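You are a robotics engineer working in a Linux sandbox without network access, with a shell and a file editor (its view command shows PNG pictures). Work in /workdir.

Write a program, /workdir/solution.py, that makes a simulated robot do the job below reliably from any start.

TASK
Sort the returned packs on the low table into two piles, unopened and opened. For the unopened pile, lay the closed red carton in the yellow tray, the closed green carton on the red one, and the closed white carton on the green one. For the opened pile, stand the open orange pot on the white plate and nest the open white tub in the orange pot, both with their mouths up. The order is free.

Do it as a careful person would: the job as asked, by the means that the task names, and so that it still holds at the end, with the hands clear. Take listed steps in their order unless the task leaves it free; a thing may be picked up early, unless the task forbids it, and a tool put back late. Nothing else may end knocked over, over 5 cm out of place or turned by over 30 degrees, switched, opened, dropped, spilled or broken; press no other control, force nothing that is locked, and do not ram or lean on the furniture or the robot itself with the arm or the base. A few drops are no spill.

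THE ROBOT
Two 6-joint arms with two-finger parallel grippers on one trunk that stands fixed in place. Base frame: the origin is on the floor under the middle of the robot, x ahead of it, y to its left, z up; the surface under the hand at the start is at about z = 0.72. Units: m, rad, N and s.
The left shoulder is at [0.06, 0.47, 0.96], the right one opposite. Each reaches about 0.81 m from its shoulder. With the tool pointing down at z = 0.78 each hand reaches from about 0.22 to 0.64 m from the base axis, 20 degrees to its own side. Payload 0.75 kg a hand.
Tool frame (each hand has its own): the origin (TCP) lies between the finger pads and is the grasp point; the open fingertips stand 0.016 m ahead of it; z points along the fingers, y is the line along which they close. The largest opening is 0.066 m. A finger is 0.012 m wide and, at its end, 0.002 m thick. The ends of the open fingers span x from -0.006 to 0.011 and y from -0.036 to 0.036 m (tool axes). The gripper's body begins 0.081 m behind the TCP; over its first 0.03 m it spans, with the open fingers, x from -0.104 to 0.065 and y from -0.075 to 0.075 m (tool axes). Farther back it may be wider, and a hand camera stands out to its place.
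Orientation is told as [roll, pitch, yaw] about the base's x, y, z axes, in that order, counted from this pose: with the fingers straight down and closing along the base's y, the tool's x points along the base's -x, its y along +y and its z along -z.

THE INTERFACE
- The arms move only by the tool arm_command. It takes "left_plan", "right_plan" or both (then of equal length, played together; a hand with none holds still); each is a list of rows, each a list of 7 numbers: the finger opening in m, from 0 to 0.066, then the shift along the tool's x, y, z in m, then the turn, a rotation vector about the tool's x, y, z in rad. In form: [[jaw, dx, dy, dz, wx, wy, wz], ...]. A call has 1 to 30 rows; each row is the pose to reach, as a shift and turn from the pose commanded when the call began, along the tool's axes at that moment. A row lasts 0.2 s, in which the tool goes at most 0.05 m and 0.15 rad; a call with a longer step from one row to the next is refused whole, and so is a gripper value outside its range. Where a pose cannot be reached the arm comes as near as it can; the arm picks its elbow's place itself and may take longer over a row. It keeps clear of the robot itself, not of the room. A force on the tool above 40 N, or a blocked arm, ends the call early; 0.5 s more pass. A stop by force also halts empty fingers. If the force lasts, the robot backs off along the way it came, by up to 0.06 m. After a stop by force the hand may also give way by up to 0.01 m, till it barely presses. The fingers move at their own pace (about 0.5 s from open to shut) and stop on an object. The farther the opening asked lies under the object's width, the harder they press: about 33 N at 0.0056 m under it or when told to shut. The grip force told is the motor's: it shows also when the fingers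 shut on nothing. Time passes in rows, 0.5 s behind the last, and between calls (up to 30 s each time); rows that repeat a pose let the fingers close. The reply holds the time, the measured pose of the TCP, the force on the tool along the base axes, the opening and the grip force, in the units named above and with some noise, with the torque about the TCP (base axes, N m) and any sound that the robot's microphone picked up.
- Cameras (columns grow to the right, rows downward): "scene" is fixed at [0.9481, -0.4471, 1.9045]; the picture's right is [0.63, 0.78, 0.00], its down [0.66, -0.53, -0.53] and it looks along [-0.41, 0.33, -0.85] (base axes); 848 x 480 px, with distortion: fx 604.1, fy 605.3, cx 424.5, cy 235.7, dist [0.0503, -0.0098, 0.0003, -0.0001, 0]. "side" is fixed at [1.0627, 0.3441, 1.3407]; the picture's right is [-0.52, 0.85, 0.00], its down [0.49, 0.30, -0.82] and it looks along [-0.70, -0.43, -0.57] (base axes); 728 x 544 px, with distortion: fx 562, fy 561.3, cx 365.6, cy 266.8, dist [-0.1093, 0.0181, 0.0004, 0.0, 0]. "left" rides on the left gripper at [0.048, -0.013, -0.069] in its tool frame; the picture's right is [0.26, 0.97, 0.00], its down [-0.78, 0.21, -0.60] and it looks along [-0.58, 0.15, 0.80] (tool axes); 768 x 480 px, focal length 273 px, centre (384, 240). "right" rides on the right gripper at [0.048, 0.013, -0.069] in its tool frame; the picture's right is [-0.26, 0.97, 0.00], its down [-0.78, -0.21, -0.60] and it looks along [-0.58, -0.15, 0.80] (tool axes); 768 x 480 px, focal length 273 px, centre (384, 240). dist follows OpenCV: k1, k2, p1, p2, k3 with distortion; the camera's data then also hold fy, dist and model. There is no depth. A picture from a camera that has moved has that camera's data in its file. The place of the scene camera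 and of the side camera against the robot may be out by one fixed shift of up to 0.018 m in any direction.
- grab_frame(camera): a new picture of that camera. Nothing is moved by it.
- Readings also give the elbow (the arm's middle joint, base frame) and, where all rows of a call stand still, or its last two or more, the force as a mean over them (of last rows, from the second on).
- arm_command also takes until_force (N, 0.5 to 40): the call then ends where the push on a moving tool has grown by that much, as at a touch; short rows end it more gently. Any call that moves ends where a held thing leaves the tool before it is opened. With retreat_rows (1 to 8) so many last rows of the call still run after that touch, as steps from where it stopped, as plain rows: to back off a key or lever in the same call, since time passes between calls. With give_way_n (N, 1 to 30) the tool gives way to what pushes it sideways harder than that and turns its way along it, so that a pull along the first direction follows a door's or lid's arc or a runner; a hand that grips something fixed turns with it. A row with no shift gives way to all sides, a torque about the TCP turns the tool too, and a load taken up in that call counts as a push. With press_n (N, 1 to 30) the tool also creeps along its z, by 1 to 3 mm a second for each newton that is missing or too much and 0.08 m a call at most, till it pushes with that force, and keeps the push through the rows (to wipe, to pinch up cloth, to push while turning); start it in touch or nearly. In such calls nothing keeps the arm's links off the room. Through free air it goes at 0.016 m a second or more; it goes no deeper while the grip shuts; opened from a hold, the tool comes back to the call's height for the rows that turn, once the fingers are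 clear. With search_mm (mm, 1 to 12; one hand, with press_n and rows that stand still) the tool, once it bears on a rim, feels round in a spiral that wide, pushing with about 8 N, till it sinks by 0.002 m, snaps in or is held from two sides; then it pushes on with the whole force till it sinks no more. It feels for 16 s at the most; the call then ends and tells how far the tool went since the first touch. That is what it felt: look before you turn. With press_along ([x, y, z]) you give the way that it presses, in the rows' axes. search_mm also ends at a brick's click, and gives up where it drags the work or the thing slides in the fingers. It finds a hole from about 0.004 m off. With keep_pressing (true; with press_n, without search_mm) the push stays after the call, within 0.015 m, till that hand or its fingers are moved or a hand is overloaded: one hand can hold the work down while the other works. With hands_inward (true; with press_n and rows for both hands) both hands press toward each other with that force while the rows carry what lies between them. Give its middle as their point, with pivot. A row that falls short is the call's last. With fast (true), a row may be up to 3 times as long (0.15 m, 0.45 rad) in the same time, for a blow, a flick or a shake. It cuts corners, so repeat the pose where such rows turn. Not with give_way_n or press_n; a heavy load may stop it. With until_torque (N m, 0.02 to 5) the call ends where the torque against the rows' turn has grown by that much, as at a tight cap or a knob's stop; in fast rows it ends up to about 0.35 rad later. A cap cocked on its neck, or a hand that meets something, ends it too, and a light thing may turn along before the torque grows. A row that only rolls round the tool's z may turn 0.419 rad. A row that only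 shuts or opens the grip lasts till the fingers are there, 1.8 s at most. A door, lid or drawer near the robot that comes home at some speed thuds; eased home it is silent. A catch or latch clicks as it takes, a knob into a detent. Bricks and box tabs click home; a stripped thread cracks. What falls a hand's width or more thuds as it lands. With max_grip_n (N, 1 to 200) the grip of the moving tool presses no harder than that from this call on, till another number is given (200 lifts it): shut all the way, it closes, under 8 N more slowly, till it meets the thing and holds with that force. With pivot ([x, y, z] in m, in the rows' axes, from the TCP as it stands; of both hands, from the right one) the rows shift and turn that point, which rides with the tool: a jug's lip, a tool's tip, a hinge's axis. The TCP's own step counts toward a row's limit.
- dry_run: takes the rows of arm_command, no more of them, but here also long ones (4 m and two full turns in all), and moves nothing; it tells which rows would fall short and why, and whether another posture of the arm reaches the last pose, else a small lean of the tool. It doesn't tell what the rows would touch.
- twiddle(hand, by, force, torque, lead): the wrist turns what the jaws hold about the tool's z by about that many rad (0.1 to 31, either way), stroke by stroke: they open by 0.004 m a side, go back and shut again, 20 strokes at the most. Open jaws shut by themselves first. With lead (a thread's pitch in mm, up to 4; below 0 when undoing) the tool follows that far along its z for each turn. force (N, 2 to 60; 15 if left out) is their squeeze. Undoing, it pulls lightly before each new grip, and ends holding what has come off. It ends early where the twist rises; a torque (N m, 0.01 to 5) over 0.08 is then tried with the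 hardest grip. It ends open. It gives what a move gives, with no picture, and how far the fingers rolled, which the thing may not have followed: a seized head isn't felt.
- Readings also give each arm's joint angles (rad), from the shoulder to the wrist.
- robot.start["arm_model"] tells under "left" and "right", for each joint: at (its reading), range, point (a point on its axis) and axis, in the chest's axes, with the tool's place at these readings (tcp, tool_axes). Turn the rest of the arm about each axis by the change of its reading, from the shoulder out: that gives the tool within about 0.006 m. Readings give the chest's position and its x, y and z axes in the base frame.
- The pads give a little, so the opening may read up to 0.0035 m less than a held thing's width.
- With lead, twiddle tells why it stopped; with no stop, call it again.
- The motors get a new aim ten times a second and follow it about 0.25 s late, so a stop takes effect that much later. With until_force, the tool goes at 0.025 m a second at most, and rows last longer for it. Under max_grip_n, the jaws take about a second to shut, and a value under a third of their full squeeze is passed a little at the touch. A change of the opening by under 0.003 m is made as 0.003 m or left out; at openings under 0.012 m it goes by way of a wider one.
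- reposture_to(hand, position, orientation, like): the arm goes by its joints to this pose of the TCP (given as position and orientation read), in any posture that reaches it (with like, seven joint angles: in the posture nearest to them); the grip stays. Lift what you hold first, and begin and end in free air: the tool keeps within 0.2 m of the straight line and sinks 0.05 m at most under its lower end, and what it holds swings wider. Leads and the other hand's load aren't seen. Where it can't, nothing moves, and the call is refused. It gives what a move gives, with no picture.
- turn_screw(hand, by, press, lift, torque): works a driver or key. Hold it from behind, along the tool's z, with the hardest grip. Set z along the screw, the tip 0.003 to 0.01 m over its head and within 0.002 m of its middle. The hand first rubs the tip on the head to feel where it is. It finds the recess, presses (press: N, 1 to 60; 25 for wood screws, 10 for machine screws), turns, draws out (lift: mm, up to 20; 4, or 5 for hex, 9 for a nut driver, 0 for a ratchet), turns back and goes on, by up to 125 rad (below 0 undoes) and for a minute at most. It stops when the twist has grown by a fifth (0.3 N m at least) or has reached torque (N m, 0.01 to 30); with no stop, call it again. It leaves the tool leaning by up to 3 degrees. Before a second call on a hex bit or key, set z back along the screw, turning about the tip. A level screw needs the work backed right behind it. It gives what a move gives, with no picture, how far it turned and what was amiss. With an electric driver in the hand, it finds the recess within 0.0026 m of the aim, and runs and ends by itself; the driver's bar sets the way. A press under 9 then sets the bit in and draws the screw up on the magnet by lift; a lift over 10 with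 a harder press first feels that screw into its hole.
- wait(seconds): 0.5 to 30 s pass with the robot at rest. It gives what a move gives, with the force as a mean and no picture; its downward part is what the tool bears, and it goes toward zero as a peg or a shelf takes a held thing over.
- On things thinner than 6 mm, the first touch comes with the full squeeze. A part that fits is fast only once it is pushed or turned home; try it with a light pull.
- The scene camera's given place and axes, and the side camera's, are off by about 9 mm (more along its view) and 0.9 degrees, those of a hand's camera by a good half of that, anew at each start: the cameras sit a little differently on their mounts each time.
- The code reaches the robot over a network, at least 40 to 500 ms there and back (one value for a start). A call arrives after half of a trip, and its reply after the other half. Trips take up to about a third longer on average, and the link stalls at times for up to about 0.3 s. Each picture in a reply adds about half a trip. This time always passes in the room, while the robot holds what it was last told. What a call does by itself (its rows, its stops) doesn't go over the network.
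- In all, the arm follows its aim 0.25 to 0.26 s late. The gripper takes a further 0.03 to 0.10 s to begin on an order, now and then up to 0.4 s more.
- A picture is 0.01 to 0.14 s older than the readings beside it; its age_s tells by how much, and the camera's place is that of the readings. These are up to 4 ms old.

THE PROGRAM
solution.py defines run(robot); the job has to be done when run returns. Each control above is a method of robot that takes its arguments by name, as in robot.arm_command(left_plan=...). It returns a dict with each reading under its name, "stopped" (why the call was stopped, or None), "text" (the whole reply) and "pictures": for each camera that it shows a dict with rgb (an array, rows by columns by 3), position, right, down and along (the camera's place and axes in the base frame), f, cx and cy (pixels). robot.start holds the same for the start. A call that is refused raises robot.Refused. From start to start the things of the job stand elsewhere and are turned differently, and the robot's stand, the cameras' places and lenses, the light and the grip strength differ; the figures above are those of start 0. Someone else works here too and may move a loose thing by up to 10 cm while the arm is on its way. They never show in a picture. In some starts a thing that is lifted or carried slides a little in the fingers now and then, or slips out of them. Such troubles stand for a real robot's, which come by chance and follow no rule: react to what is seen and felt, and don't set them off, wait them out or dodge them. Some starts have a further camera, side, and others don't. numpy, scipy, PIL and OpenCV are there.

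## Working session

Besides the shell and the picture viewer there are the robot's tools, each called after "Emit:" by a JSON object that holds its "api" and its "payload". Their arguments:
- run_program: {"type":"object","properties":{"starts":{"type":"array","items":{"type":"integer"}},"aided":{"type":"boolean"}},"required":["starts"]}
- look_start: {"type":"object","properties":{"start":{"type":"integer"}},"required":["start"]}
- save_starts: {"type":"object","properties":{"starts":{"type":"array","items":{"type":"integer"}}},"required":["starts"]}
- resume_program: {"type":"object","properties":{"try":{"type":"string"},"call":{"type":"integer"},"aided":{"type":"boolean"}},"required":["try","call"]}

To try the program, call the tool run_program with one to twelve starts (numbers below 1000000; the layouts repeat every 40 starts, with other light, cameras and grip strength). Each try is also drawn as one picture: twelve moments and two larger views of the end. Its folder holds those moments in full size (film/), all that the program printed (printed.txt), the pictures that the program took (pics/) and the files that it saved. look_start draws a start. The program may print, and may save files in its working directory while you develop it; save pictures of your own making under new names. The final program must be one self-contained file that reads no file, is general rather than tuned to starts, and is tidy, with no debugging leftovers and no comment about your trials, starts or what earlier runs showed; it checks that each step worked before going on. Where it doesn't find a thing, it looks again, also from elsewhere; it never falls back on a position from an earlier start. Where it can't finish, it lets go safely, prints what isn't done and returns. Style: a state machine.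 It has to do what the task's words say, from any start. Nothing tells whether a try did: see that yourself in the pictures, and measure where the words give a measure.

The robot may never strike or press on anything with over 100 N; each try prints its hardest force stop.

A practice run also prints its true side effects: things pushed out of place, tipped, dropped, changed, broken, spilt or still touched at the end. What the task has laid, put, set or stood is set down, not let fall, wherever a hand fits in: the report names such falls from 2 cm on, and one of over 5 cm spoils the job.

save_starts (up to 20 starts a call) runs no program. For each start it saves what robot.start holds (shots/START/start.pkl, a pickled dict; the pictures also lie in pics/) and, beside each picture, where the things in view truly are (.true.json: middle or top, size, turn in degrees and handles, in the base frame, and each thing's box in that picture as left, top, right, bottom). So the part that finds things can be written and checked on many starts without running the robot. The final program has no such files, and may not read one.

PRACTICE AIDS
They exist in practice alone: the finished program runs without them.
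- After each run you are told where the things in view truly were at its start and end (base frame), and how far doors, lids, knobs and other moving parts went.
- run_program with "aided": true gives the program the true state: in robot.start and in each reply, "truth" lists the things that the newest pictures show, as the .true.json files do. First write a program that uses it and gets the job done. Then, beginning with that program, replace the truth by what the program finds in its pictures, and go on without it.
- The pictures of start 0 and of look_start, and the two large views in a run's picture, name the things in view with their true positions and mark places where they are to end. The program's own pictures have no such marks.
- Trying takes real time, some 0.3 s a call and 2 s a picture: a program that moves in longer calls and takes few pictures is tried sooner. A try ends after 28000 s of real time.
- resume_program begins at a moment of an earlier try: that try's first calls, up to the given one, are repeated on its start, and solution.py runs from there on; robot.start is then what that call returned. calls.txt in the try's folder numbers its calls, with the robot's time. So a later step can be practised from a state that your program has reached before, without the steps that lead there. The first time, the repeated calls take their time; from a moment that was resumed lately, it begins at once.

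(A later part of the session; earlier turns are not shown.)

```bash
cd /workdir/dev; cat parts/4_kin.py parts/5_arm.py
```

```text
# ---------------------------------------------------------------------------------------------
# The arms' geometry
# ---------------------------------------------------------------------------------------------

TOOL_DOWN = np.diag([-1.0, 1.0, -1.0])


def about(axis, angles):
    """Rotation matrices about the x, y or z axis (0, 1, 2)."""
    i, j = (axis + 1) % 3, (axis + 2) % 3
    matrices = np.tile(np.eye(3), (len(angles), 1, 1))
    matrices[:, i, i] = matrices[:, j, j] = np.cos(angles)
    matrices[:, j, i], matrices[:, i, j] = np.sin(angles), -np.sin(angles)
    return matrices


class Kinematics:
    """One arm.  Its six joint angles are counted as the right arm's are, for either arm."""

    def __init__(self, hand, start):
        model = start["arm_model"][hand]
        points = np.array(model["point"]) + start["chest position"]
        self.shoulder = points[1]
        self.upper = np.linalg.norm(points[3] - points[1])
        self.fore = np.linalg.norm(points[5] - points[3])
        self.hand = np.linalg.norm(np.array(model["tcp"]) - model["point"][5])
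        self.crank = np.arccos((points[3] - points[1])[2] / self.upper) - model["at"][1]
        self.limits = np.array(model["range"])[[0, 1, 3, 4, 5, 6]]

    def solve(self, poses):
        """The joint angles for some tool poses, and how far the wrist is from the shoulder."""
        wrist = poses[:, :3, 3] - self.hand * poses[:, :3, 2] - self.shoulder
        stretch = np.linalg.norm(wrist, axis=1)
        bearing = np.arctan2(wrist[:, 1], wrist[:, 0])
        slope = np.arccos(wrist[:, 2] / stretch)

        def corner(near, far):
            return np.arccos(np.clip((stretch ** 2 + near ** 2 - far ** 2) / (2 * stretch * near), -1, 1))

        lift = slope - corner(self.upper, self.fore) - self.crank
        fore = slope + corner(self.fore, self.upper)
        rest = (about(2, bearing) @ about(1, fore)).transpose(0, 2, 1) @ poses[:, :3, :3]
        return np.c_[bearing, lift, fore - lift, np.arctan2(rest[:, 1, 2], rest[:, 0, 2]),
                     np.arccos(np.clip(rest[:, 2, 2], -1, 1)),
                     np.arctan2(rest[:, 2, 1], -rest[:, 2, 0])], stretch

    def chain(self, joints):
        """The elbows and the tool poses for some sets of joint angles."""
        base = about(2, joints[:, 0])
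        fore = base @ about(1, joints[:, 1] + joints[:, 2])
        elbows = self.shoulder + self.upper * (base @ about(1, joints[:, 1] + self.crank))[:, :, 2]
        poses = np.tile(np.eye(4), (len(joints), 1, 1))
        poses[:, :3, :3] = fore @ about(2, joints[:, 3]) @ about(1, joints[:, 4]) @ about(2, joints[:, 5])
        poses[:, :3, 3] = elbows + self.fore * fore[:, :, 2] + self.hand * poses[:, :3, 2]
        return elbows, poses

    def joints(self, pose):
        return self.solve(pose[None])[0][0]

    def pose(self, joints):
        return self.chain(joints[None])[1][0]

    def overhang(self, joints):
        """How far out from the shoulder's upright axis the wrist is."""
        return self.upper * np.sin(joints[1] + self.crank) + self.fore * np.sin(joints[1] + joints[2])

    def jacobian(self, joints):
        poses = self.chain(np.r_[joints[None], joints + 1e-4 * np.eye(6)])[1]
        return np.array([difference(pose, poses[0]) for pose in poses[1:]]).T / 1e-4

    def strain(self, joints, stretch):
        """0 for an easy posture, and over 1 for one that the arm can't be trusted to hold."""
        room = np.minimum(joints - self.limits[:, 0], self.limits[:, 1] - joints)
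        cramp = (1.25 - room / [0.5, 0.16, 0.5, 0.5, 0.5, 0.5]).max(1)
        return np.max([(stretch - 0.50) / 0.092, (0.26 - stretch) / 0.08, cramp,
                       (0.65 - joints[:, 4]) / 0.42, (np.abs(joints[:, 3]) - 1.3) / 1.0,
                       np.zeros(len(joints))], axis=0)


# ---------------------------------------------------------------------------------------------
# Moving an arm
# ---------------------------------------------------------------------------------------------

# Half the angle by which each joint's command has to swing back before the joint follows.
PLAY = np.array([0.002, 0.020, 0.006, 0.002, 0.003, 0.002])
# By how much each joint sags for each metre that the wrist reaches out.
SAG = np.array([0.0, 0.08, 0.0, 0.0, 0.0, 0.0])

# Balls (x, y, z, radius) that cover a finger, y counted outward from its face, and the hand's body.
FINGER_BALLS = np.array([
    [7, 0, 12, 3], [9, 3, 2, 4], [10, 7, -8, 5], [12, 12, -19, 5], [16, 17, -30, 6], [18, 22, -41, 6],
    [19, 23, -53, 7], [15, 30, -67, 9], [0, 0, 12, 3], [-3, 3, 2, 4], [-6, 7, -9, 5], [-11, 12, -22, 6],
    [-15, 18, -36, 8], [-18, 21, -51, 9], [-16, 30, -67, 9], [0, 12, -28, 9], [0, 19, -50, 12]]) / 1000
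BODY_BALLS = np.array([[0, -48, -86, 27], [0, -18, -90, 29], [0, 18, -90, 29], [0, 48, -86, 27],
                       [54, -14, -77, 14], [54, 14, -77, 14], [-46, 0, -118, 24], [-86, -8, -116, 31],
                       [-86, 8, -116, 31], [0, 0, -122, 37], [0, 0, -162, 38]]) / 1000

# Balls along the links, from their outer ends: share of the length, and radius.
FOREARM_BALLS = np.c_[np.linspace(0, 1, 11), np.array([38, 36, 34, 33, 27, 25, 25, 25, 27, 30, 34]) / 1000]
UPPER_ARM_BALLS = np.c_[np.linspace(0.12, 1, 7), np.full(7, 0.038)]


class Trouble(Exception):
    """A step didn't go as it should."""


def line(start, end, count):
    """Poses along the straight way from start (left out) to end."""
    twist = difference(end, start)
    shares, poses = np.arange(1, count + 1)[:, None] / count, np.tile(start, (count, 1, 1))
    poses[:, :3, 3] += shares * twist[:3]
    poses[:, :3, :3] = turn(shares * twist[3:]) @ start[:3, :3]
    return poses


def steps_between(start, end, shift, angle):
    twist = difference(end, start)
    return int(max(np.linalg.norm(twist[:3]) / shift, np.linalg.norm(twist[3:]) / angle)) + 1


class Arm:
    """An arm, steered in true poses: it allows for the error of its readings and for friction.

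    The error is linear in a vector that the cameras keep up to date (see Map): offsets of the
    joints, turns about the wrist's axes, a twist of the tool, and a part that holds only nearby.
    """
    ERROR_SPREAD = np.r_[[0.004] * 5, 0.06, 0.04, [0.003] * 3, 0.01, 0.01, 0.06, [0.002] * 3, [0.008] * 3]

    def __init__(self, robot, hand):
        self.robot, self.hand = robot, hand
        self.kinematics = Kinematics(hand, robot.start)
        self.error = np.zeros(len(self.ERROR_SPREAD))
        self.way = np.zeros(6)
        self.note(robot.start)
        self.aim, self.jaw, self.squeeze = self.reading, JAW_OPEN, 200
        self.nominal_mount = inverse(self.reading) @ camera_pose(self.picture())
        self.mount = self.nominal_mount

    def note(self, reply):
        angles = Rotation.from_euler("xyz", reply[f"{self.hand}_orientation"])
        self.reading = make_pose(reply[f"{self.hand}_position"], angles.as_matrix() @ TOOL_DOWN)
        self.gap, self.force = reply[f"{self.hand}_finger_gap"], np.array(reply[f"{self.hand}_ft_force"])

    def picture(self):
        return self.robot.grab_frame(camera=self.hand)["pictures"][self.hand]

    def error_rows(self, reading):
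        """The twist from read to true pose for each unit of the error vector."""
        jacobian = self.kinematics.jacobian(self.kinematics.joints(reading))
        wrist = jacobian[:, 3:5] * np.repeat([0, 1], 3)[:, None]
        return np.c_[jacobian[:, :5], wrist, np.kron(np.eye(2), reading[:3, :3]), np.eye(6)]

    @property
    def pose(self):
        return nudged(self.reading, self.error_rows(self.reading) @ self.error)

    @property
    def lead(self):
        """By how much each joint's command is ahead of its reading."""
        return self.kinematics.joints(self.aim) - self.kinematics.joints(self.reading)

    def as_read(self, poses):
        """What the arm will read at these true poses."""
        offset = inverse(self.pose) @ self.reading
        return poses @ offset

    def reading_at(self, pose):
        return nudged(pose, -self.error_rows(self.as_read(pose)) @ self.error)

    def balls(self, poses, gap, load=None):
        """For each pose, the balls that cover the load, the fingers, the hand and the arm."""
        own = [np.c_[finger_points(FINGER_BALLS[:, :3], side, gap), FINGER_BALLS[:, 3]] for side in (-1, 1)]
        own = np.concatenate(([load] if load is not None else []) + own + [BODY_BALLS])
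        centres = apply(poses, own[:, :3])
        kinematics, readings = self.kinematics, self.as_read(poses)
        wrists = readings[:, None, :3, 3] - kinematics.hand * readings[:, None, :3, 2]
        elbows = kinematics.chain(kinematics.solve(readings)[0])[0][:, None]
        centres = np.concatenate([centres, wrists + FOREARM_BALLS[:, :1] * (elbows - wrists),
                                  elbows + UPPER_ARM_BALLS[:, :1] * (kinematics.shoulder - elbows)], axis=1)
        return centres, np.r_[own[:, 3], FOREARM_BALLS[:, 1], UPPER_ARM_BALLS[:, 1]]

    def strain(self, poses):
        return self.kinematics.strain(*self.kinematics.solve(self.as_read(poses)))

    @property
    def bulk(self):
        """The balls that cover the arm as it stands."""
        centres, radii = self.balls(self.pose[None], self.gap)
        return np.c_[centres[0], radii]

    def send(self, aims):
        """Command a run of poses, in as many calls as it takes.

        Returns False if the arm was stopped while nearly straight, where its friction reads as a force.
        """
        for first in range(0, len(aims), 30):
            chunk = aims[first:first + 30]
            rows = [[float(v) for v in (self.jaw, *step[:3, 3], *turn_vector(step[:3, :3]))]
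                    for step in inverse(self.aim) @ chunk]
            reply = self.robot.arm_command(**{f"{self.hand}_plan": rows}, max_grip_n=self.squeeze)
            self.note(reply)
            self.aim = chunk[-1]
            if reply["stopped"] or "short" in reply["text"]:
                self.aim, self.way = self.reading, np.zeros(6)
                if "force" in (reply["stopped"] or "") and self.kinematics.solve(self.aim[None])[1][0] > 0.555:
                    return False
                raise Trouble(f"the {self.hand} arm stopped: {reply['stopped'] or 'out of reach'}")
        return True

    def insist(self, attempt):
        if not any(attempt() for _ in range(4)):
            raise Trouble(f"the {self.hand} arm is stopped by force again and again")

    def head_for(self, pose, pace):
        """Command a straight move to a true pose, at most pace metres a row."""
        kinematics, target = self.kinematics, self.reading_at(pose)
        dense = line(self.reading, target, steps_between(self.reading, target, pace, min(0.11, 6 * pace)))
        way, turned, commands = self.way, kinematics.joints(self.reading), []
        lead = self.lead + SAG * kinematics.overhang(turned)
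        for row in kinematics.solve(dense)[0]:
            moving = np.abs(row - turned) > 0.0015
            way = np.where(moving, np.sign(row - turned), way)
            turned = np.where(moving, row, turned)
            commands.append(row + lead + PLAY * (way - self.way) - SAG * kinematics.overhang(row))
        aims, last = [], self.aim
        for aim in kinematics.chain(np.array(commands))[1]:
            aims += list(line(last, aim, steps_between(last, aim, 0.048, 0.14)))
            last = aim
        self.way = way
        return self.send(np.array(aims + [last]))

    def follow(self, pose, pace=0.012):
        self.insist(lambda: self.head_for(pose, pace))

    def rise_to(self, pose, pace):
        """Go to a pose, and on upward as long as the tool hangs below it."""
        for _ in range(3):
            self.follow(pose, pace)
            if self.pose[2, 3] > pose[2, 3] - 0.005:
                break

    def settle(self, pose, within):
        """Go to a pose and correct what is left over."""
        for _ in range(4):
            self.follow(pose)
            left = difference(pose, self.pose)
            if max(np.linalg.norm(left[:3]), 0.08 * np.linalg.norm(left[3:])) < within:
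                break

    def feel_to(self, pose, heading, step=0.005):
        """Go along a heading to a pose, in short steps.  Returns how far before it the tool ended.

        A tool that is held up stays where it is, but stops pressing.
        """
        def ahead(target):
            return (target[:3, 3] - self.pose[:3, 3]) @ heading

        kinematics, lag, distance = self.kinematics, 0.0, max(ahead(pose), 0.0)
        backs = np.linspace(distance, 0.0, int(distance / step) + 2)[1:]
        for back in np.r_[backs, 0.0, 0.0]:
            target = shifted(pose, -back * heading)
            if lag < 0.003:
                free_lead, free_way = self.lead, self.way
            self.head_for(target, step)
            lag = max(0.0, 0.6 * lag + ahead(target))
            if lag > (0.010 if -self.force @ heading > 8.5 else 0.025) or not back and ahead(pose) < 0.004:
                break
        if lag > 0.005:
            eased = kinematics.pose(kinematics.joints(self.reading) + free_lead)
            self.way = free_way
            self.send(line(self.aim, eased, 3))
        return ahead(pose)

    def set_jaw(self, jaw, squeeze=200):
        self.jaw, self.squeeze = jaw, squeeze
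        self.insist(lambda: self.send(np.array([self.aim] * 3)))
```

```bash
cd /workdir/dev; cat parts/6_map.py
```

```text
# ---------------------------------------------------------------------------------------------
# What is known of the room: one Kalman filter over the things, the cameras and the arms' errors
# ---------------------------------------------------------------------------------------------

LOOSE = spread(0.03, 0.0005, 0.002, 0.15)
SET_DOWN = spread(0.004, 0.001, 0.005, 0.06)
TUMBLED = spread(0.005, 0.004, 0.08, 0.08)
GRIPPED = spread(0.003, 0.003, 0.05, 0.05)
CREEP = spread(0.0005, 1e-5, 1e-5, 0.006)

# Twists by which a held thing may have shifted about the grip point, in the tool's axes.
SLIPS = np.array([np.zeros(6)] + [size * np.eye(6)[axis] for axis, sizes in (
    (0, (-0.009, 0.009)), (2, (-0.014, -0.007, 0.007, 0.014, 0.021)), (3, (-0.12, 0.12)),
    (4, (-0.45, -0.2, 0.2, 0.45)), (5, (-0.2, 0.2))) for size in sizes])


def area_around(pose, reach):
    return np.array([pose[:2, 3] - reach, pose[:2, 3] + reach])


def verdict(reports):
    """Whether pairs of support and visible share bear a thing out; None if they don't tell."""
    if any(share > 0.2 and borne > SURE for borne, share in reports):
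        return True
    return False if any(share > 0.3 and borne < 0.4 for borne, share in reports) else None


@dataclass
class Match:
    """A fit of things to a view, and what the filter can learn from it."""
    merit: float
    seen: dict
    things: list
    carrier: np.ndarray
    rows: np.ndarray
    drift: np.ndarray
    doubt: np.ndarray


class Map:
    def __init__(self, robot, arms):
        self.robot, self.arms = robot, arms
        fixed = [name for name in robot.start["pictures"] if name not in HANDS]
        self.cameras = {name: camera_pose(robot.start["pictures"][name]) for name in fixed}
        doubts = {hand: np.diag(Arm.ERROR_SPREAD ** 2) for hand in HANDS}
        doubts.update({name: spread(0.011, 0.011, 0.01, 0.01) for name in fixed})
        doubts.update({name: LOOSE for name in SHAPES})
        ends = np.cumsum([len(doubt) for doubt in doubts.values()])
        self.slots = {key: np.arange(end - len(doubts[key]), end) for key, end in zip(doubts, ends)}
        self.doubt = block_diag(*doubts.values())
        self.looked_from = {hand: arms[hand].reading for hand in HANDS}
        self.things, self.lost, self.drill = {}, {}, []
        self.held = self.holder = None
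        self.ground, self.views, self.drill_pose = [], {}, None
        self.labels, self.votes = {}, dict.fromkeys(CARTONS, 1.0)

    def standing(self, but=()):
        return [thing for name, thing in self.things.items() if name not in but]

    def rests_on(self, name, base):
        """Whether a thing is on or in another, however far from its middle."""
        if name == base or name not in self.things or base not in self.things:
            return False
        thing, under = self.things[name], self.things[base]
        place = apply(inverse(under.pose), thing.pose[:3, 3])
        return abs(place[2] - under.shape.seat) < 0.009 and under.shape.outside(place) < 0

    def reset(self, key, doubt):
        slot = self.slots[key]
        self.doubt[slot, :] = self.doubt[:, slot] = 0
        self.doubt[np.ix_(slot, slot)] = doubt

    def loosen(self, key, doubt):
        slot = self.slots[key][-len(doubt):]
        self.doubt[np.ix_(slot, slot)] += doubt

    def put(self, thing, doubt):
        self.things[thing.name] = thing
        if thing.pose[2, 3] < TABLE_Z + 0.002:
            self.ground += list(apply(thing.pose, thing.shape.foot)[:, :2])
        self.lost.pop(thing.name, None)
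        self.reset(thing.name, doubt)

    def lose(self, name):
        if name in self.things:
            self.lost[name] = self.things.pop(name)
            self.votes[name] = 0.0

    def take(self, name, arm):
        thing = self.things.pop(name)
        self.held, self.holder = thing.at(inverse(arm.pose) @ thing.pose), arm
        self.reset(name, GRIPPED)
        self.loosen(arm.hand, spread(0.001, 0.002, 0.01, 0.005))

    def base_under(self, pose):
        """The thing on which another would come to rest from this pose; None for the table."""
        bases = [base for base in self.standing() if base.seat < pose[2, 3] + 0.015
                 and base.shape.outside(apply(inverse(base.pose), pose[:3, 3])) < 0]
        return max(bases, key=lambda base: base.seat, default=None)

    def headroom(self, thing):
        """By how much a thing has to rise to be clear of the table and of the things that it is over."""
        hull = apply(thing.pose, thing.shape.hull)
        tops = [other.pose[2, 3] + other.shape.height for other in self.standing(but=(thing.name,))
                if other.shape.outside(apply(inverse(other.pose), hull)).min() < 0]
        return max(tops, default=TABLE_Z) + 0.012 - thing.bottom

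    @property
    def carried(self):
        """The held thing at its place in the room."""
        return self.held.at(self.holder.pose @ self.held.pose)

    def let_go(self):
        """Put the held thing back on the map.  The pot goes where the tub in it has pushed it."""
        thing = lying(self.held.name, self.carried.middle)
        base = self.base_under(thing.pose)
        self.loosen(self.holder.hand, spread(0.001, 0.002, 0.01, 0.005))
        self.held = self.holder = None
        pose = upright(*thing.pose[:2, 3], base.seat if base else TABLE_Z, yaw_of(thing.pose))
        self.put(thing.at(pose), SET_DOWN)
        if base and base.name == "pot":
            self.put(base.at(upright(*pose[:2, 3], base.pose[2, 3])), SET_DOWN)

    def view(self, camera):
        """A new picture, at the pose that the filter expects."""
        picture = self.robot.grab_frame(camera=camera)["pictures"][camera]
        if camera in HANDS:
            arm = self.arms[camera]
            arm.reading = camera_pose(picture) @ inverse(arm.nominal_mount)
        for hand in HANDS:
            self.age_error(hand, 0.04 if hand == camera else 0.0)
        if camera in HANDS:
            view = View(picture, arm.pose, arm.mount, arm.gap)
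        else:
            self.loosen(camera, spread(0.001, 0.001, 0.001, 0.001))
            view = View(picture, self.cameras[camera], np.eye(4))
        view.balls = np.concatenate([self.arms[hand].bulk for hand in HANDS if hand != camera])
        self.views[camera] = view
        return view

    def age_error(self, hand, least):
        """Forget the part of an arm's error that held only where the arm was before."""
        arm, nearby = self.arms[hand], self.slots[hand][-6:]
        moved = difference(arm.reading, self.looked_from[hand])
        self.looked_from[hand] = arm.reading
        kept = np.exp(-least - np.linalg.norm(moved[:3]) / 0.3 - np.linalg.norm(moved[3:]) / 1.5)
        arm.error[-6:] *= kept
        self.doubt[nearby, :] *= kept
        self.doubt[:, nearby] *= kept
        self.loosen(hand, np.diag(Arm.ERROR_SPREAD[-6:] ** 2) * (1 - kept ** 2))

    def placed(self):
        """All known things at their places in the room, the held one included."""
        return self.standing() + ([self.carried] if self.held else [])

    def rows_of(self, key):
        """How the pose in the room of a camera's carrier or of a thing hangs on the filter's state."""
        rows = np.zeros((6, len(self.doubt)))
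        if key in HANDS:
            rows[:, self.slots[key]] = self.arms[key].error_rows(self.arms[key].reading)
        elif self.held and key == self.held.name:
            axes = self.holder.pose[:3, :3]
            rows = self.rows_of(self.holder.hand)
            rows[:3] += np.cross(rows[3:].T, axes @ self.held.pose[:3, 3]).T
            rows[:, self.slots[key]] = np.kron(np.eye(2), axes)
        else:
            rows[:, self.slots[key]] = np.eye(6)
        return rows

    def match(self, camera, view, starts=()):
        """Fit the known things to a view and learn from those that the picture bears out.

        starts are things as a search found them in this view.  Returns, for each thing that
        should show, its support and the share of its edges in view.
        """
        known, expected = {thing.name: thing for thing in self.placed()}, view.carrier
        for name in known:
            self.loosen(name, CREEP if name in self.things else GRIPPED * (0.5 if camera == self.holder.hand else 0.02))
        hiders = list(known.values()) + self.drill
        names = [name for name in known if outline_of(view, known[name], hiders).share > 0.12]
        begin = {**known, **{thing.name: thing for thing in starts}}

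        def attempt(names, things, reaches):
            rows = np.concatenate([self.rows_of(key) for key in [camera] + names])
            priors, before = [expected] + [known[name].pose for name in names], rows @ self.doubt @ rows.T
            others = [thing for thing in hiders if thing.name not in names]
            things, after = fit(view, things, priors, before, others, reaches)
            seen = {thing.name: support(view, thing, things + others) for thing in things}
            drift = np.concatenate([difference(*pair) for pair in
                                    zip([view.carrier] + [thing.pose for thing in things], priors)])
            merit = (sum(max(explained(view, thing, things + others), 0) for thing in things)
                     - 0.05 * drift @ np.linalg.solve(before, drift))
            return Match(merit, seen, things, view.carrier, rows, drift, after)

        results = []
        for reaches in ((8, 6, 4, 3, 2), (18, 12, 8, 5, 3, 2), (32, 22, 14, 8, 5, 3, 2)):
            view.carrier = expected
            results.append(attempt(names, [begin[name] for name in names], reaches))
        first = final = max(results, key=lambda result: result.merit)
        good = [thing for thing in first.things if first.seen[thing.name][0] > SURE - 0.08]
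        if len(good) < len(names):
            view.carrier = first.carrier if good else expected
            final = attempt([thing.name for thing in good], good, (6, 4, 3, 2))
        view.carrier = final.carrier
        self.learn(final.rows, final.drift, final.doubt)
        for thing in final.things:
            if thing.name in CARTONS and thing.name in self.things:
                self.heed_label(self.things[thing.name], read_label(view, thing, hiders))
        return {**first.seen, **final.seen}

    def heed_label(self, thing, label):
        """Tell a carton's top from its bottom by its label, and keep the sharpest picture of that."""
        name, known = thing.name, self.labels.get(thing.name)
        if label is None:
            return
        if known:
            self.votes[name] = min(self.votes[name] + known.same_way_up(label), 1.0)
        if self.votes[name] < -0.03:
            thing.axes, self.votes[name] = thing.axes * FLIPPED, -self.votes[name]
        elif self.votes[name] == 1.0 and (known is None or label.sharpness > known.sharpness):
            self.labels[name] = label

    def learn(self, rows, drift, doubt):
        """Carry what a fit found over to all that the filter holds."""
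        before = rows @ self.doubt @ rows.T
        gain = np.linalg.solve(before, rows @ self.doubt).T
        change = gain @ drift
        self.doubt -= gain @ (before - doubt) @ gain.T
        self.doubt = (self.doubt + self.doubt.T) / 2
        for hand, arm in self.arms.items():
            arm.error += change[self.slots[hand]]
        for name, pose in self.cameras.items():
            self.cameras[name] = nudged(pose, change[self.slots[name]])
        for thing in self.standing() + [self.held] * bool(self.held):
            thing.pose = nudged(thing.pose, change[self.slots[thing.name]])

    def look(self, camera):
        return self.match(camera, self.view(camera))

    def find_again(self, name, views):
        """Search views for a lost thing: near where it was and then all over, as it lay and then tumbled."""
        others, last = self.placed() + self.drill, self.lost[name]
        near = [(TABLE_Z, np.clip(area_around(last.pose, 0.16), *WORKSPACE))]
        if name not in ("tray", "plate"):
            near += [(base.seat, area_around(base.pose, base.shape.radius))
                     for base in self.standing() if apart(base.pose, last.pose) < 0.25]
        results = []
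        for levels, tumbled in itertools.product((near, [(TABLE_Z, WORKSPACE)]), (False, True)[:1 + (name in CARTONS)]):
            results += filter(None, [search(views, last, others, z, area, tumbled=tumbled) for z, area in levels])
            if any(borne > 0.72 for borne, _ in results):
                break
        if results:
            found = max(results, key=lambda result: result[0])[1]
            if found.axes[2, 2] < 0:
                found.axes = found.axes * FLIPPED
            self.put(found, TUMBLED if found.leans else LOOSE)

    def scan(self, camera, afresh=False):
        """Take a picture, check the known things in it and search it for those not yet seen.

        With afresh, the known things are searched for as well, for a camera not yet tied in.
        """
        view, starts = self.view(camera), []
        for thing in self.standing() if afresh else ():
            found = search([view], thing, starts, thing.pose[2, 3], area_around(thing.pose, 0.11), lean=0.06)
            if found:
                twist = (yaw_of(found[1].pose) - yaw_of(thing.pose) + np.pi / 2) % np.pi - np.pi / 2
                yaw = yaw_of(thing.pose) + (0 if thing.shape.is_round else twist)
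                starts.append(thing.at(upright(*found[1].pose[:3, 3], yaw)))
        seen = self.match(camera, view, starts)
        return self.match(camera, view) if self.seek(view) else seen

    def regain(self, hand):
        """Tie a hand's camera in anew, when it doesn't see what the other cameras see."""
        self.reset(hand, np.diag(Arm.ERROR_SPREAD ** 2))
        return self.scan(hand, afresh=True)

    def missing(self):
        return [name for name in SHAPES if name not in [thing.name for thing in self.placed()]]

    def seek(self, view):
        """Search a view for the things not yet seen.  Returns whether it showed any."""
        missing = self.missing()
        for name in missing:
            if name not in self.lost:
                thing = Thing(name, SHAPES[name], np.eye(4))
                found = search([view], thing, self.placed() + self.drill, TABLE_Z, lean=0.03)
                if found:
                    self.put(found[1], LOOSE)
        return self.missing() != missing

    def review(self):
        """Check all things with all cameras, and search for those that aren't where they were."""
        cameras = (*self.cameras, *HANDS)
        reports = [self.look(camera) for camera in cameras]
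        seen = {name: [report[name] for report in reports if name in report] for name in self.things}
        verdicts = {name: verdict(seen[name]) for name in seen}
        for camera, report in zip(cameras, reports):
            own = [verdict([report[name]]) for name in report if verdicts.get(name)]
            if camera in HANDS and own.count(False) > 1 + 2 * own.count(True):
                self.regain(camera)
        doubted = [name for name in seen if any(share > 0.3 for _, share in seen[name])
                   and mean_support(seen[name]) < SURE - 0.04
                   and not any(verdicts[top] and self.rests_on(top, name) for top in verdicts)]
        for name in doubted:
            self.lose(name)
        missing, views = self.missing(), [self.views[camera] for camera in cameras]
        for name in sorted(self.lost, key=lambda name: (name not in doubted, list(SHAPES).index(name))):
            self.find_again(name, views)
            if name in self.lost and verdicts.get(name):
                self.put(self.lost[name], SET_DOWN)
        for view in views:
            self.seek(view)
        if self.missing() != missing:
            for camera, view in zip(cameras, views):
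                self.match(camera, view)

    def find_drill(self, views):
        pose = find_drill(views, self.drill_pose)
        if pose is not None:
            self.drill_pose, self.drill = pose, drill_parts(pose)

    def refit_held(self):
        """Find how the held thing sits in the fingers, even if it has slid.  Returns its support."""
        held, hand = self.held, self.holder.hand
        view = self.view(hand)
        tool = view.carrier

        def attempt(slip, reaches):
            pose = tool @ nudged(make_pose(GRIP_POINT), slip) @ make_pose(-GRIP_POINT) @ held.pose
            thing = refine([view], held.at(pose), spread(0.004, 0.004, 0.1, 0.1), [], reaches)
            slid = np.linalg.norm(apply(thing.pose - tool @ held.pose, held.shape.hull), axis=1).max()
            return explained(view, thing, []) - 150 * slid, thing

        results = [attempt(SLIPS[0], (5, 4, 3, 2))] + [attempt(slip, (32, 20, 12, 7, 4, 2)) for slip in SLIPS]
        merit, thing = max(results, key=lambda result: result[0])
        if merit > 0:
            held.pose = inverse(tool) @ thing.pose
            self.reset(held.name, GRIPPED)
        return self.match(hand, view).get(held.name, (0.0, 0.0))[0]
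```

```bash
cd /workdir/dev; cat parts/7_plan.py
```

```text
# ---------------------------------------------------------------------------------------------
# Planning: where to grip, where to set down, and the ways in between
# ---------------------------------------------------------------------------------------------

BEAM = Thing("beam", Box(0.4, 1.4, 0.83), upright(-0.022, 0.0, 0.0))
PINCH_DEPTH = {"pot": 0.021, "tub": 0.008}
HOVER = 0.085
SLANTS = (0.0, 0.45, -0.45, 0.9)
LIFT = 0.02
SHORT_OF_FLOOR = 0.012
DROP_IN = {None: 0.024, "plate": 0.032, "pot": 0.073, "tray": 0.058, "red": 0.028, "green": 0.022}

# What is asked of a way, from much to little: its clearance, how fast that grows from the ends, the
# strain, the number of poses tried, the toll on a load's height, and that the load goes round things.
DEMANDS = ((0.022, 0.15, 0.7, 70, 12, True), (0.022, 0.15, 0.95, 70, 12, True), (0.018, 0.10, 0.95, 100, 3, True),
           (0.018, 0.10, 0.95, 100, 3, False), (0.013, 0.05, 1.0, 400, 0, False), (0.004, 0.0, 1.0, 400, 0, False))
TURNS = np.array([upright(0, 0, 0, yaw) for yaw in np.arange(24) * np.pi / 12])


def backed(poses, distance, slant=0.0):
    """Tool poses drawn back along the fingers, or at a slant toward the hand's camera."""
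    return poses @ make_pose(distance * np.array([np.sin(slant), 0.0, -np.cos(slant)]))


def thickness(shape):
    """What lies between the fingers: a cup's wall or a carton's width."""
    return WALL if shape.is_round else shape.width


def release_gap(shape):
    return min(JAW_OPEN, thickness(shape) + (0.014 if shape.is_round else 0.009))


def load_balls(held):
    """Small balls over the held thing, in the tool's axes."""
    rings = [held.shape.foot, held.shape.top]
    if not held.shape.is_round:
        rings += [(ring + np.roll(ring, 1, 0)) / 2 for ring in rings]
    points = apply(held.pose, np.concatenate(rings))
    return np.c_[points, np.full(len(points), 0.001)]


def grips(thing):
    """The tool's poses in the thing's axes, and their prices."""
    shape = thing.shape
    z = shape.height - PINCH_DEPTH.get(thing.name, min(0.4 * shape.height, 0.02))
    if shape.is_round:
        flare = (shape.radius - shape.foot_radius) / shape.height
        middle = shape.foot_radius + flare * z - WALL / 2
        places = [(make_pose((0.0, side * middle, z), turn([-side * flare, 0.0, 0.0])), 0.0) for side in (-1, 1)]
    else:
        places = [(make_pose((share * shape.length, 0.0, z)), 14 * share ** 2)
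                  for share in (0, -0.17, 0.17, -0.34, 0.34) if (0.5 - abs(share)) * shape.length > 0.01]
    found = [(place @ make_pose(rotation=turn([0.0, lean, 0.0]) @ TOOL_DOWN) @ make_pose(-GRIP_POINT),
              aside + 1.5 * lean ** 2)
             for (place, aside), lean in itertools.product(places, np.radians(range(-45, 46, 5)))]
    return map(np.array, zip(*found))


def swivelled(poses, rotations):
    """Tool poses turned about their grip points."""
    result = poses.copy()
    result[..., :3, :3] = rotations @ poses[..., :3, :3]
    result[..., :3, 3] += (poses[..., :3, :3] - result[..., :3, :3]) @ GRIP_POINT
    return result


def stances(thing):
    """Ways to vary a grip: turns of the thing into itself, rolls and yaws of the tool, and prices.

    A carton keeps its roll in the fingers, but its yaw goes as they close.
    """
    if thing.shape.is_round:
        return TURNS, *np.zeros((3, len(TURNS)))
    skews = [(roll, 0.0) for roll in (0, -0.12, 0.12, -0.24, 0.24)]
    skews += itertools.product((-0.2, 0.0, 0.2), (-0.3, 0.3))
    return map(np.array, zip(*[(spin, roll, yaw, 4 * abs(roll) + 16 * roll ** 2 + 8 * abs(yaw))
                               for spin in TURNS[::12] for roll, yaw in skews]))


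def openings(shape):
    """Finger openings for the approach, and their prices."""
    spare = (0.026, 0.016) if shape.is_round else (0.022, 0.010)
    return [(min(JAW_OPEN, thickness(shape) + extra), price) for extra, price in zip(spare, (0.0, 0.4))]


def seats(thing, base):
    """The poses that a thing may take on or in its base, and their prices."""
    local = lifted(TURNS, base.shape.seat)
    prices = (0.0 if thing.shape.is_round else 0.4) * np.abs(local[:, 1, 0])
    if base.name == "tray":
        places = (qmc.Halton(4, scramble=False).random(1500) - 0.5) * [0.11, 0.06, 2 * np.pi, 1]
        local = np.r_[local, [upright(x, y, base.shape.seat + SHORT_OF_FLOOR * (k > 0), yaw) for x, y, yaw, k in places]]
        local = local[base.shape.outside(apply(local, thing.shape.foot)).max(1) < -0.014]
        prices = (10 * np.linalg.norm(local[:, :2, 3], axis=1) + 0.4 * np.abs(local[:, 0, 0] * local[:, 1, 0])
                  + 2.0 * (local[:, 2, 3] > base.shape.seat))
    return levelled(base.pose) @ local, prices


@dataclass
class Take:
    """A way to take a thing.  stance is the tool's pose in the thing's axes as the fingers close,
    and grip is that pose once they hold it."""
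    price: float
    arm: Arm
    name: str
    stance: np.ndarray
    grip: np.ndarray
    jaw: float
    slant: float
    key: tuple


@dataclass
class Move:
    """Taking a thing and giving it the pose seat, on its base or, with none, on the table."""
    price: float
    take: Take
    base: str
    seat: np.ndarray


class Planner:
    def __init__(self, room):
        self.room = room
        self.random = np.random.default_rng(0)
        self.disregarded = None
        self.setbacks = Counter()

    def obstacles(self):
        return self.room.standing(but=(self.disregarded,)) + self.room.drill + [BEAM]

    def clearance(self, arm, poses, gap, touched=(), load=None):
        """How much room the arm has at each pose.  Fingers and load may meet the touched things."""
        centres, radii = arm.balls(poses, gap, load)
        meeting = np.arange(len(radii)) < 2 * len(FINGER_BALLS) + (0 if load is None else len(load))
        room = (centres[..., 2] - TABLE_Z - radii) * (1 + 4 * meeting if touched else 1)
        low, high = centres.min(0) - radii[:, None] - 0.04, centres.max(0) + radii[:, None] + 0.04
        for thing in self.obstacles():
            hull = apply(thing.pose, thing.shape.hull)
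            near = ((low < hull.max(0)) & (high > hull.min(0))).all(1) & ~(meeting & (thing.name in touched))
            pad = radii[near] + (0.004 if thing.name == "drill" else 0.0)
            room[:, near] = np.minimum(room[:, near], thing.distance(centres[:, near]) - pad)
        if load is not None:
            room[:, :len(load)] *= 1.4
        return room.min(1)

    def effort(self, arm, stations, gap, touched, least=0.001):
        """The price of each of some short motions, given as arrays of poses along them."""
        strain, room = np.zeros(len(stations[0])), np.ones(len(stations[0]))
        for poses in stations:
            strain[strain < 1] = np.maximum(strain[strain < 1], arm.strain(poses[strain < 1]))
        for poses in stations:
            possible = (strain < 1) & (room > least)
            if possible.any():
                room[possible] = np.minimum(room[possible], self.clearance(arm, poses[possible], gap, touched))
        twist = arm.kinematics.solve(stations[0])[0][:, [3, 5]]
        prices = 1.6 * strain ** 4 + 4 * np.maximum(1 - room / 0.028, 0) ** 3 + twist ** 2 @ [0.08, 0.04]
        return np.where((strain < 1) & (room > least), prices, np.inf)

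    def lift_for(self, thing):
        return max(LIFT, self.room.headroom(thing))

    def picking(self, arm, name, tools, jaw, slant=0.0, lift=LIFT):
        way = [backed(tools, distance, slant) for distance in (HOVER, 0.055, 0.028)]
        prices = self.effort(arm, [tools, lifted(tools, lift)] + way, jaw, (name,))
        rise = 0.058 if SHAPES[name].is_round else 0.04
        return np.where(way[0][:, 2, 3] - tools[:, 2, 3] > rise, prices + abs(slant), np.inf)

    def placing(self, arm, thing, base, tools, least=0.001):
        touched = (thing.name,) if base in (None, "tray") else (thing.name, base)
        prices, steep = np.full(len(tools), np.inf), -tools[:, 2, 2] > 0.48
        tools = tools[steep]
        way = [backed(tools, 0.035), backed(tools, HOVER), lifted(tools, DROP_IN[base])]
        prices[steep] = (self.effort(arm, [tools] + way, release_gap(thing.shape), touched, least)
                         + 2 * ramp(-tools[:, 2, 2], 0.68, 0.48))
        return prices

    def vacant(self, thing, poses, but, margin):
        """Which of the poses the thing can be lowered into without meeting another."""
        outline = load_balls(thing.at(np.eye(4)))[:, :3]
        points = np.r_[outline, outline * [0.5, 0.5, 1], outline + [0, 0, 0.12]]
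        points = apply(poses, points)
        free = np.ones(len(poses), bool)
        for other in self.obstacles():
            if other.name not in but:
                free &= other.distance(points).min(1) > margin
        return free

    def free_seats(self, thing, base):
        poses, prices = seats(thing, self.room.things[base])
        pile = next(pile for pile in PILES if base in pile)
        keep = np.isfinite(prices) & self.vacant(thing, poses, pile[:pile.index(base) + 2], 0.005)
        return poses[keep], prices[keep]

    def free_spots(self, thing, margin=0.035):
        """Poses on the open table, among the places where things are known to have stood."""
        border = cv2.convexHull(np.array(self.room.ground, np.float32))
        tray = self.room.things.get("tray")
        places = [upright(x, y, TABLE_Z) for x, y in grid(*WORKSPACE, 0.04)
                  if cv2.pointPolygonTest(border, (x, y), True) > thing.shape.radius / 2]
        poses = (np.array(places)[:, None] @ TURNS[::2]).reshape(-1, 4, 4)
        if tray:
            poses = poses[tray.shape.outside(apply(inverse(tray.pose), poses[:, :3, 3])) > 0]
        return poses[self.vacant(thing, poses, (thing.name,), margin)]

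    def turned_spots(self, thing):
        """Poses on the open table in which a tipped carton is a quarter turn nearer to upright, and prices."""
        poses = []
        for angle in (-np.pi / 2, np.pi / 2):
            pose = make_pose(rotation=turn([0.0, angle, 0.0]))
            turned = lying(thing.name, thing.at(pose).middle)
            if turned.turns_to_upright < thing.turns_to_upright:
                poses.append(self.free_spots(turned) @ inverse(turned.pose) @ pose)
        poses = np.concatenate(poses)
        far = np.min([np.linalg.norm(poses[:, :2, 3] - arm.kinematics.shoulder[:2], axis=1)
                      for arm in self.room.arms.values()], axis=0)
        return poses, 3 * np.linalg.norm(poses[:, :2, 3] - thing.pose[:2, 3], axis=1) + ramp(far, 0.48, 0.62)

    def aims(self, thing, base):
        """What a thing is to be set on next, the poses that it may take there, and their prices."""
        return (None, *self.turned_spots(thing)) if thing.turns_to_upright else (base, *self.free_seats(thing, base))

    def takes(self, name):
        """The best way for each hand to get each grip on the thing, the cheapest first."""
        thing = self.room.things[name]
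        if any(self.room.rests_on(other.name, name) for other in self.room.standing(but=(self.disregarded,))):
            return []
        (tools, prices), (turns, rolls, yaws, extras) = grips(thing), stances(thing)
        holds = swivelled(turns @ tools[:, None], about(0, rolls))
        holds[..., 2, 3] += 0.01 * np.abs(rolls)
        local = swivelled(holds, about(2, yaws))
        poses, lift = (thing.stand @ local).reshape(-1, 4, 4), self.lift_for(thing)
        needed = min(thickness(thing.shape) + 0.009, JAW_OPEN - 0.001) + 0.03 * np.abs(yaws)
        ways, found = list(itertools.product(openings(thing.shape), SLANTS)), []
        for arm in self.room.arms.values():
            totals = np.array([self.picking(arm, name, poses, jaw, slant, lift).reshape(len(tools), -1)
                               + np.where(jaw > needed, narrow + extras, np.inf) for (jaw, narrow), slant in ways])
            for k in np.flatnonzero(np.isfinite(totals).any((0, 2))):
                way, j = np.unravel_index(totals[:, k].argmin(), totals[:, k].shape)
                ((jaw, _), slant), key = ways[way], (name, arm.hand, k)
                price = totals[way, k, j] + prices[k] + self.setbacks[key]
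                found.append(Take(price, arm, name, local[k, j], holds[k, j], jaw, slant, key))
        return sorted(found, key=lambda take: take.price)

    def moves(self, name, base, poses, prices):
        """The ways to bring a thing to one of the poses, the best first."""
        thing, found = self.room.things[name], []
        for take in self.takes(name) if len(poses) else ():
            if len(found) > 8 and take.price + prices.min() > sorted(move.price for move in found)[8]:
                break
            totals = take.price + prices + self.placing(take.arm, thing, base, poses @ take.grip)
            if np.isfinite(totals.min()):
                found.append(Move(totals.min(), take, base, poses[totals.argmin()]))
        return sorted(found, key=lambda move: move.price)

    def direct(self, name, base):
        return self.moves(name, *self.aims(self.room.things[name], base))

    def relays(self, name, base):
        """The ways to set a thing on the table where a hand can take it on to its next place."""
        thing = self.room.things[name]
        spots, (base, poses, prices) = self.free_spots(thing), self.aims(thing, base)
        if not len(spots) or not len(poses):
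            return []
        onward, jaw = np.full(len(spots), np.inf), openings(thing.shape)[0][0]
        for arm in self.room.arms.values():
            ends = [(price + (prices + self.placing(arm, thing, base, poses @ tool)).min(), tool)
                    for tool, price in zip(*grips(thing))]
            for rest, tool in sorted(ends, key=lambda end: end[0])[:5]:
                if np.isfinite(rest):
                    onward = np.minimum(onward, rest + self.picking(arm, name, spots @ tool, jaw))
        best = np.argsort(onward)[:min(200, np.isfinite(onward).sum())]
        both_ways = np.r_[spots[best], spots[best] @ TURNS[12]]
        return self.moves(name, None, both_ways, np.tile(onward[best], 2) + 1.0)

    def clearings(self, name, base):
        """The ways to move aside a thing that keeps another from being taken or set down."""
        found = []
        for other in self.room.standing(but=("tray", "plate", name, base)):
            self.disregarded = other.name
            helps = self.direct(name, base) or self.relays(name, base)
            self.disregarded = None
            if helps:
                spots = self.free_spots(other)
                near = np.linalg.norm(spots[:, :2, 3] - self.room.things[name].pose[:2, 3], axis=1)
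                found += self.moves(other.name, None, spots, helps[0].price + 1.0 + 3 * ramp(near, 0.22, 0.1))
        return sorted(found, key=lambda move: move.price)

    def options(self, name, base):
        """The moves that bring a thing onto its base or nearer to that end, the best first."""
        found = self.direct(name, base)
        for fallback, good_enough in ((self.relays, 3.5), (self.clearings, 4.5)):
            if not found or found[0].price > good_enough:
                found = sorted(found + fallback(name, base), key=lambda move: move.price)
        return found

    def routable(self, move):
        take = move.take
        thing = self.room.things[take.name]
        tool = thing.stand @ take.stance
        if not self.route(take.arm, take.arm.pose, backed(tool, HOVER, take.slant), take.jaw):
            return False
        self.disregarded = take.name
        way = self.route(take.arm, lifted(tool, self.lift_for(thing)), lifted(move.seat @ take.grip, DROP_IN[move.base]),
                         thickness(thing.shape), load_balls(thing.at(inverse(take.grip))))
        self.disregarded = None
        return way is not None

    def seat_for_held(self, base):
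        """The best pose for the held thing on its base or, with none, on the table; or None."""
        arm, held = self.room.holder, self.room.held
        if base:
            poses, prices = self.free_seats(held, base)
        else:
            poses = self.free_spots(held, 0.02)
            prices = 4 * np.linalg.norm(poses[:, :2, 3] - arm.pose[:2, 3], axis=1)
        if not len(poses):
            return None
        totals = prices + self.placing(arm, held, base, poses @ inverse(held.pose), least=-0.004)
        return poses[totals.argmin()] if np.isfinite(totals.min()) else None

    def way_out(self, arm, name):
        """The end of the freest straight way on which the open fingers can leave a thing."""
        def price(slant):
            poses = line(arm.pose, backed(arm.pose, HOVER, slant), 6)
            tight = ramp(self.clearance(arm, poses, arm.gap, (name,)), 0.02, -0.01)
            flat = ramp(poses[-1, 2, 3] - arm.pose[2, 3], 0.055, 0.03)
            return (tight ** 2).sum() + 0.3 * abs(slant) + flat + 2 * ramp(arm.strain(poses).max(), 0.95, 1.1)

        return backed(arm.pose, HOVER, min(SLANTS, key=price))

    def resting_pose(self, arm):
        """A pose high by the shoulder that looks over the table and hides little of it."""
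        places = grid(*WORKSPACE * [1, 0.6], 0.06)
        places, side = np.c_[places, np.full(len(places), TABLE_Z)], SIDE[arm.hand]
        choices = []
        for bearing, price in ((-0.3, 0.0), (-0.8, 0.05), (0.25, 0.05)):
            place = arm.kinematics.shoulder + [0.29 * np.cos(bearing), 0.29 * side * np.sin(bearing), 0.16]
            heading = np.arctan2(-place[1], 0.52 - place[0])
            pose = make_pose(place, turn([0.0, 0.0, heading]) @ turn([0.0, -0.35, 0.0]) @ TOOL_DOWN)
            centres, radii = arm.balls(pose[None], JAW_OPEN)
            hidden = [behind(np.c_[centres[0], radii], places, camera[:3, 3]).mean()
                      for camera in self.room.cameras.values()]
            choices.append((price + np.mean(hidden), pose))
        return min(choices, key=lambda choice: choice[0])[1]

    def route(self, arm, start, goal, gap, load=None):
        """Poses between which the arm can go straight, from start to goal, or None."""
        other = next(each for each in self.room.arms.values() if each is not arm).bulk

        def room_at(poses):
            centres, radii = arm.balls(poses, gap, load)
            between = np.linalg.norm(centres[:, :, None] - other[:, :3], axis=-1) - other[:, 3] - radii[:, None]
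            return np.minimum(self.clearance(arm, poses, gap, load=load), between.min((1, 2)))

        ends = np.array([start, goal])
        end_room, end_strain = room_at(ends), arm.strain(ends)

        def over(poses, thing):
            return thing.shape.outside(apply(inverse(thing.pose) @ poses, load[:, :3])).min(1) < 0.01

        def passable(poses):
            gone = np.linalg.norm(poses[:, None, :3, 3] - ends[:, :3, 3], axis=-1)
            needed = np.minimum(wide, (end_room - 0.003 + widening * gone).min(1))
            limit = np.maximum(easy, (end_strain + 0.05 - 0.6 * gone).max(1))
            free = (arm.strain(poses) < limit) & (room_at(poses) > needed)
            for thing in bystanders if round_them else ():
                free &= ~over(poses, thing)
            return free

        low, bystanders = None, []
        if load is not None:
            low = start[2, 3] - apply(start, load[:, :3])[:, 2].min() + TABLE_Z + LIFT
            bystanders = [thing for thing in self.room.standing(but=(self.disregarded,)) if not over(ends, thing).any()]
        for wide, widening, easy, count, weight, round_them in DEMANDS:
            levels = (low, goal[2, 3] + 0.006) if low and weight else ()
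            vias = self.vias(start, goal, count, levels)
            nodes = np.r_[ends, vias[passable(vias)][:130]]
            tolls = weight * np.abs(nodes[:, 2, 3] - low) if low else np.zeros(len(nodes))
            path = shortest_path(nodes, tolls, lambda a, b: passable(
                line(a, b, steps_between(a, b, 0.012, 0.08))).all())
            if path:
                return path
        return None

    def vias(self, start, goal, count, levels):
        """Poses through which a way might lead, also at some given heights; all lean as an end does."""
        poses = [lifted(end, height) for end in (start, goal) for height in (0.02, 0.045, 0.07, 0.1, 0.14, 0.2)]
        poses += [backed(end, distance, slant) for end in (start, goal) for distance in (0.04, 0.08)
                  for slant in SLANTS]
        for _ in range(count):
            share = self.random.uniform()
            x, y, z = (1 - share) * start[:3, 3] + share * goal[:3, 3] + self.random.normal(0, [0.07, 0.07, 0])
            spin = turn([0.0, 0.0, self.random.normal(0, 0.9)])
            axes = spin @ (start if self.random.uniform() > share else goal)[:3, :3]
            poses += [make_pose((x, y, height), axes) for height in (z + 0.3 * self.random.uniform() ** 2, *levels)]
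        return np.array(poses)


def shortest_path(nodes, tolls, passable):
    """The cheapest passable way from the first node to the second; the tolls make steps dearer."""
    places, axes = nodes[:, :3, 3], nodes[:, :3, :3].reshape(-1, 9)
    costs = (np.linalg.norm(places[:, None] - places, axis=-1) + 0.02
             + 0.04 * np.linalg.norm(axes[:, None] - axes, axis=-1)) * (1 + tolls[:, None] + tolls)
    checked = set()
    for _ in range(250):
        before = dijkstra(costs, indices=0, return_predecessors=True)[1]
        path = [1]
        while path[-1] > 0:
            path.append(before[path[-1]])
        if path[-1] < 0:
            return None
        for a, b in set(zip(path, path[1:])) - checked:
            if not passable(nodes[a], nodes[b]):
                costs[a, b] = costs[b, a] = 0
                break
            checked.add((a, b))
        else:
            return [nodes[k] for k in path[-2::-1]]
    return None
```

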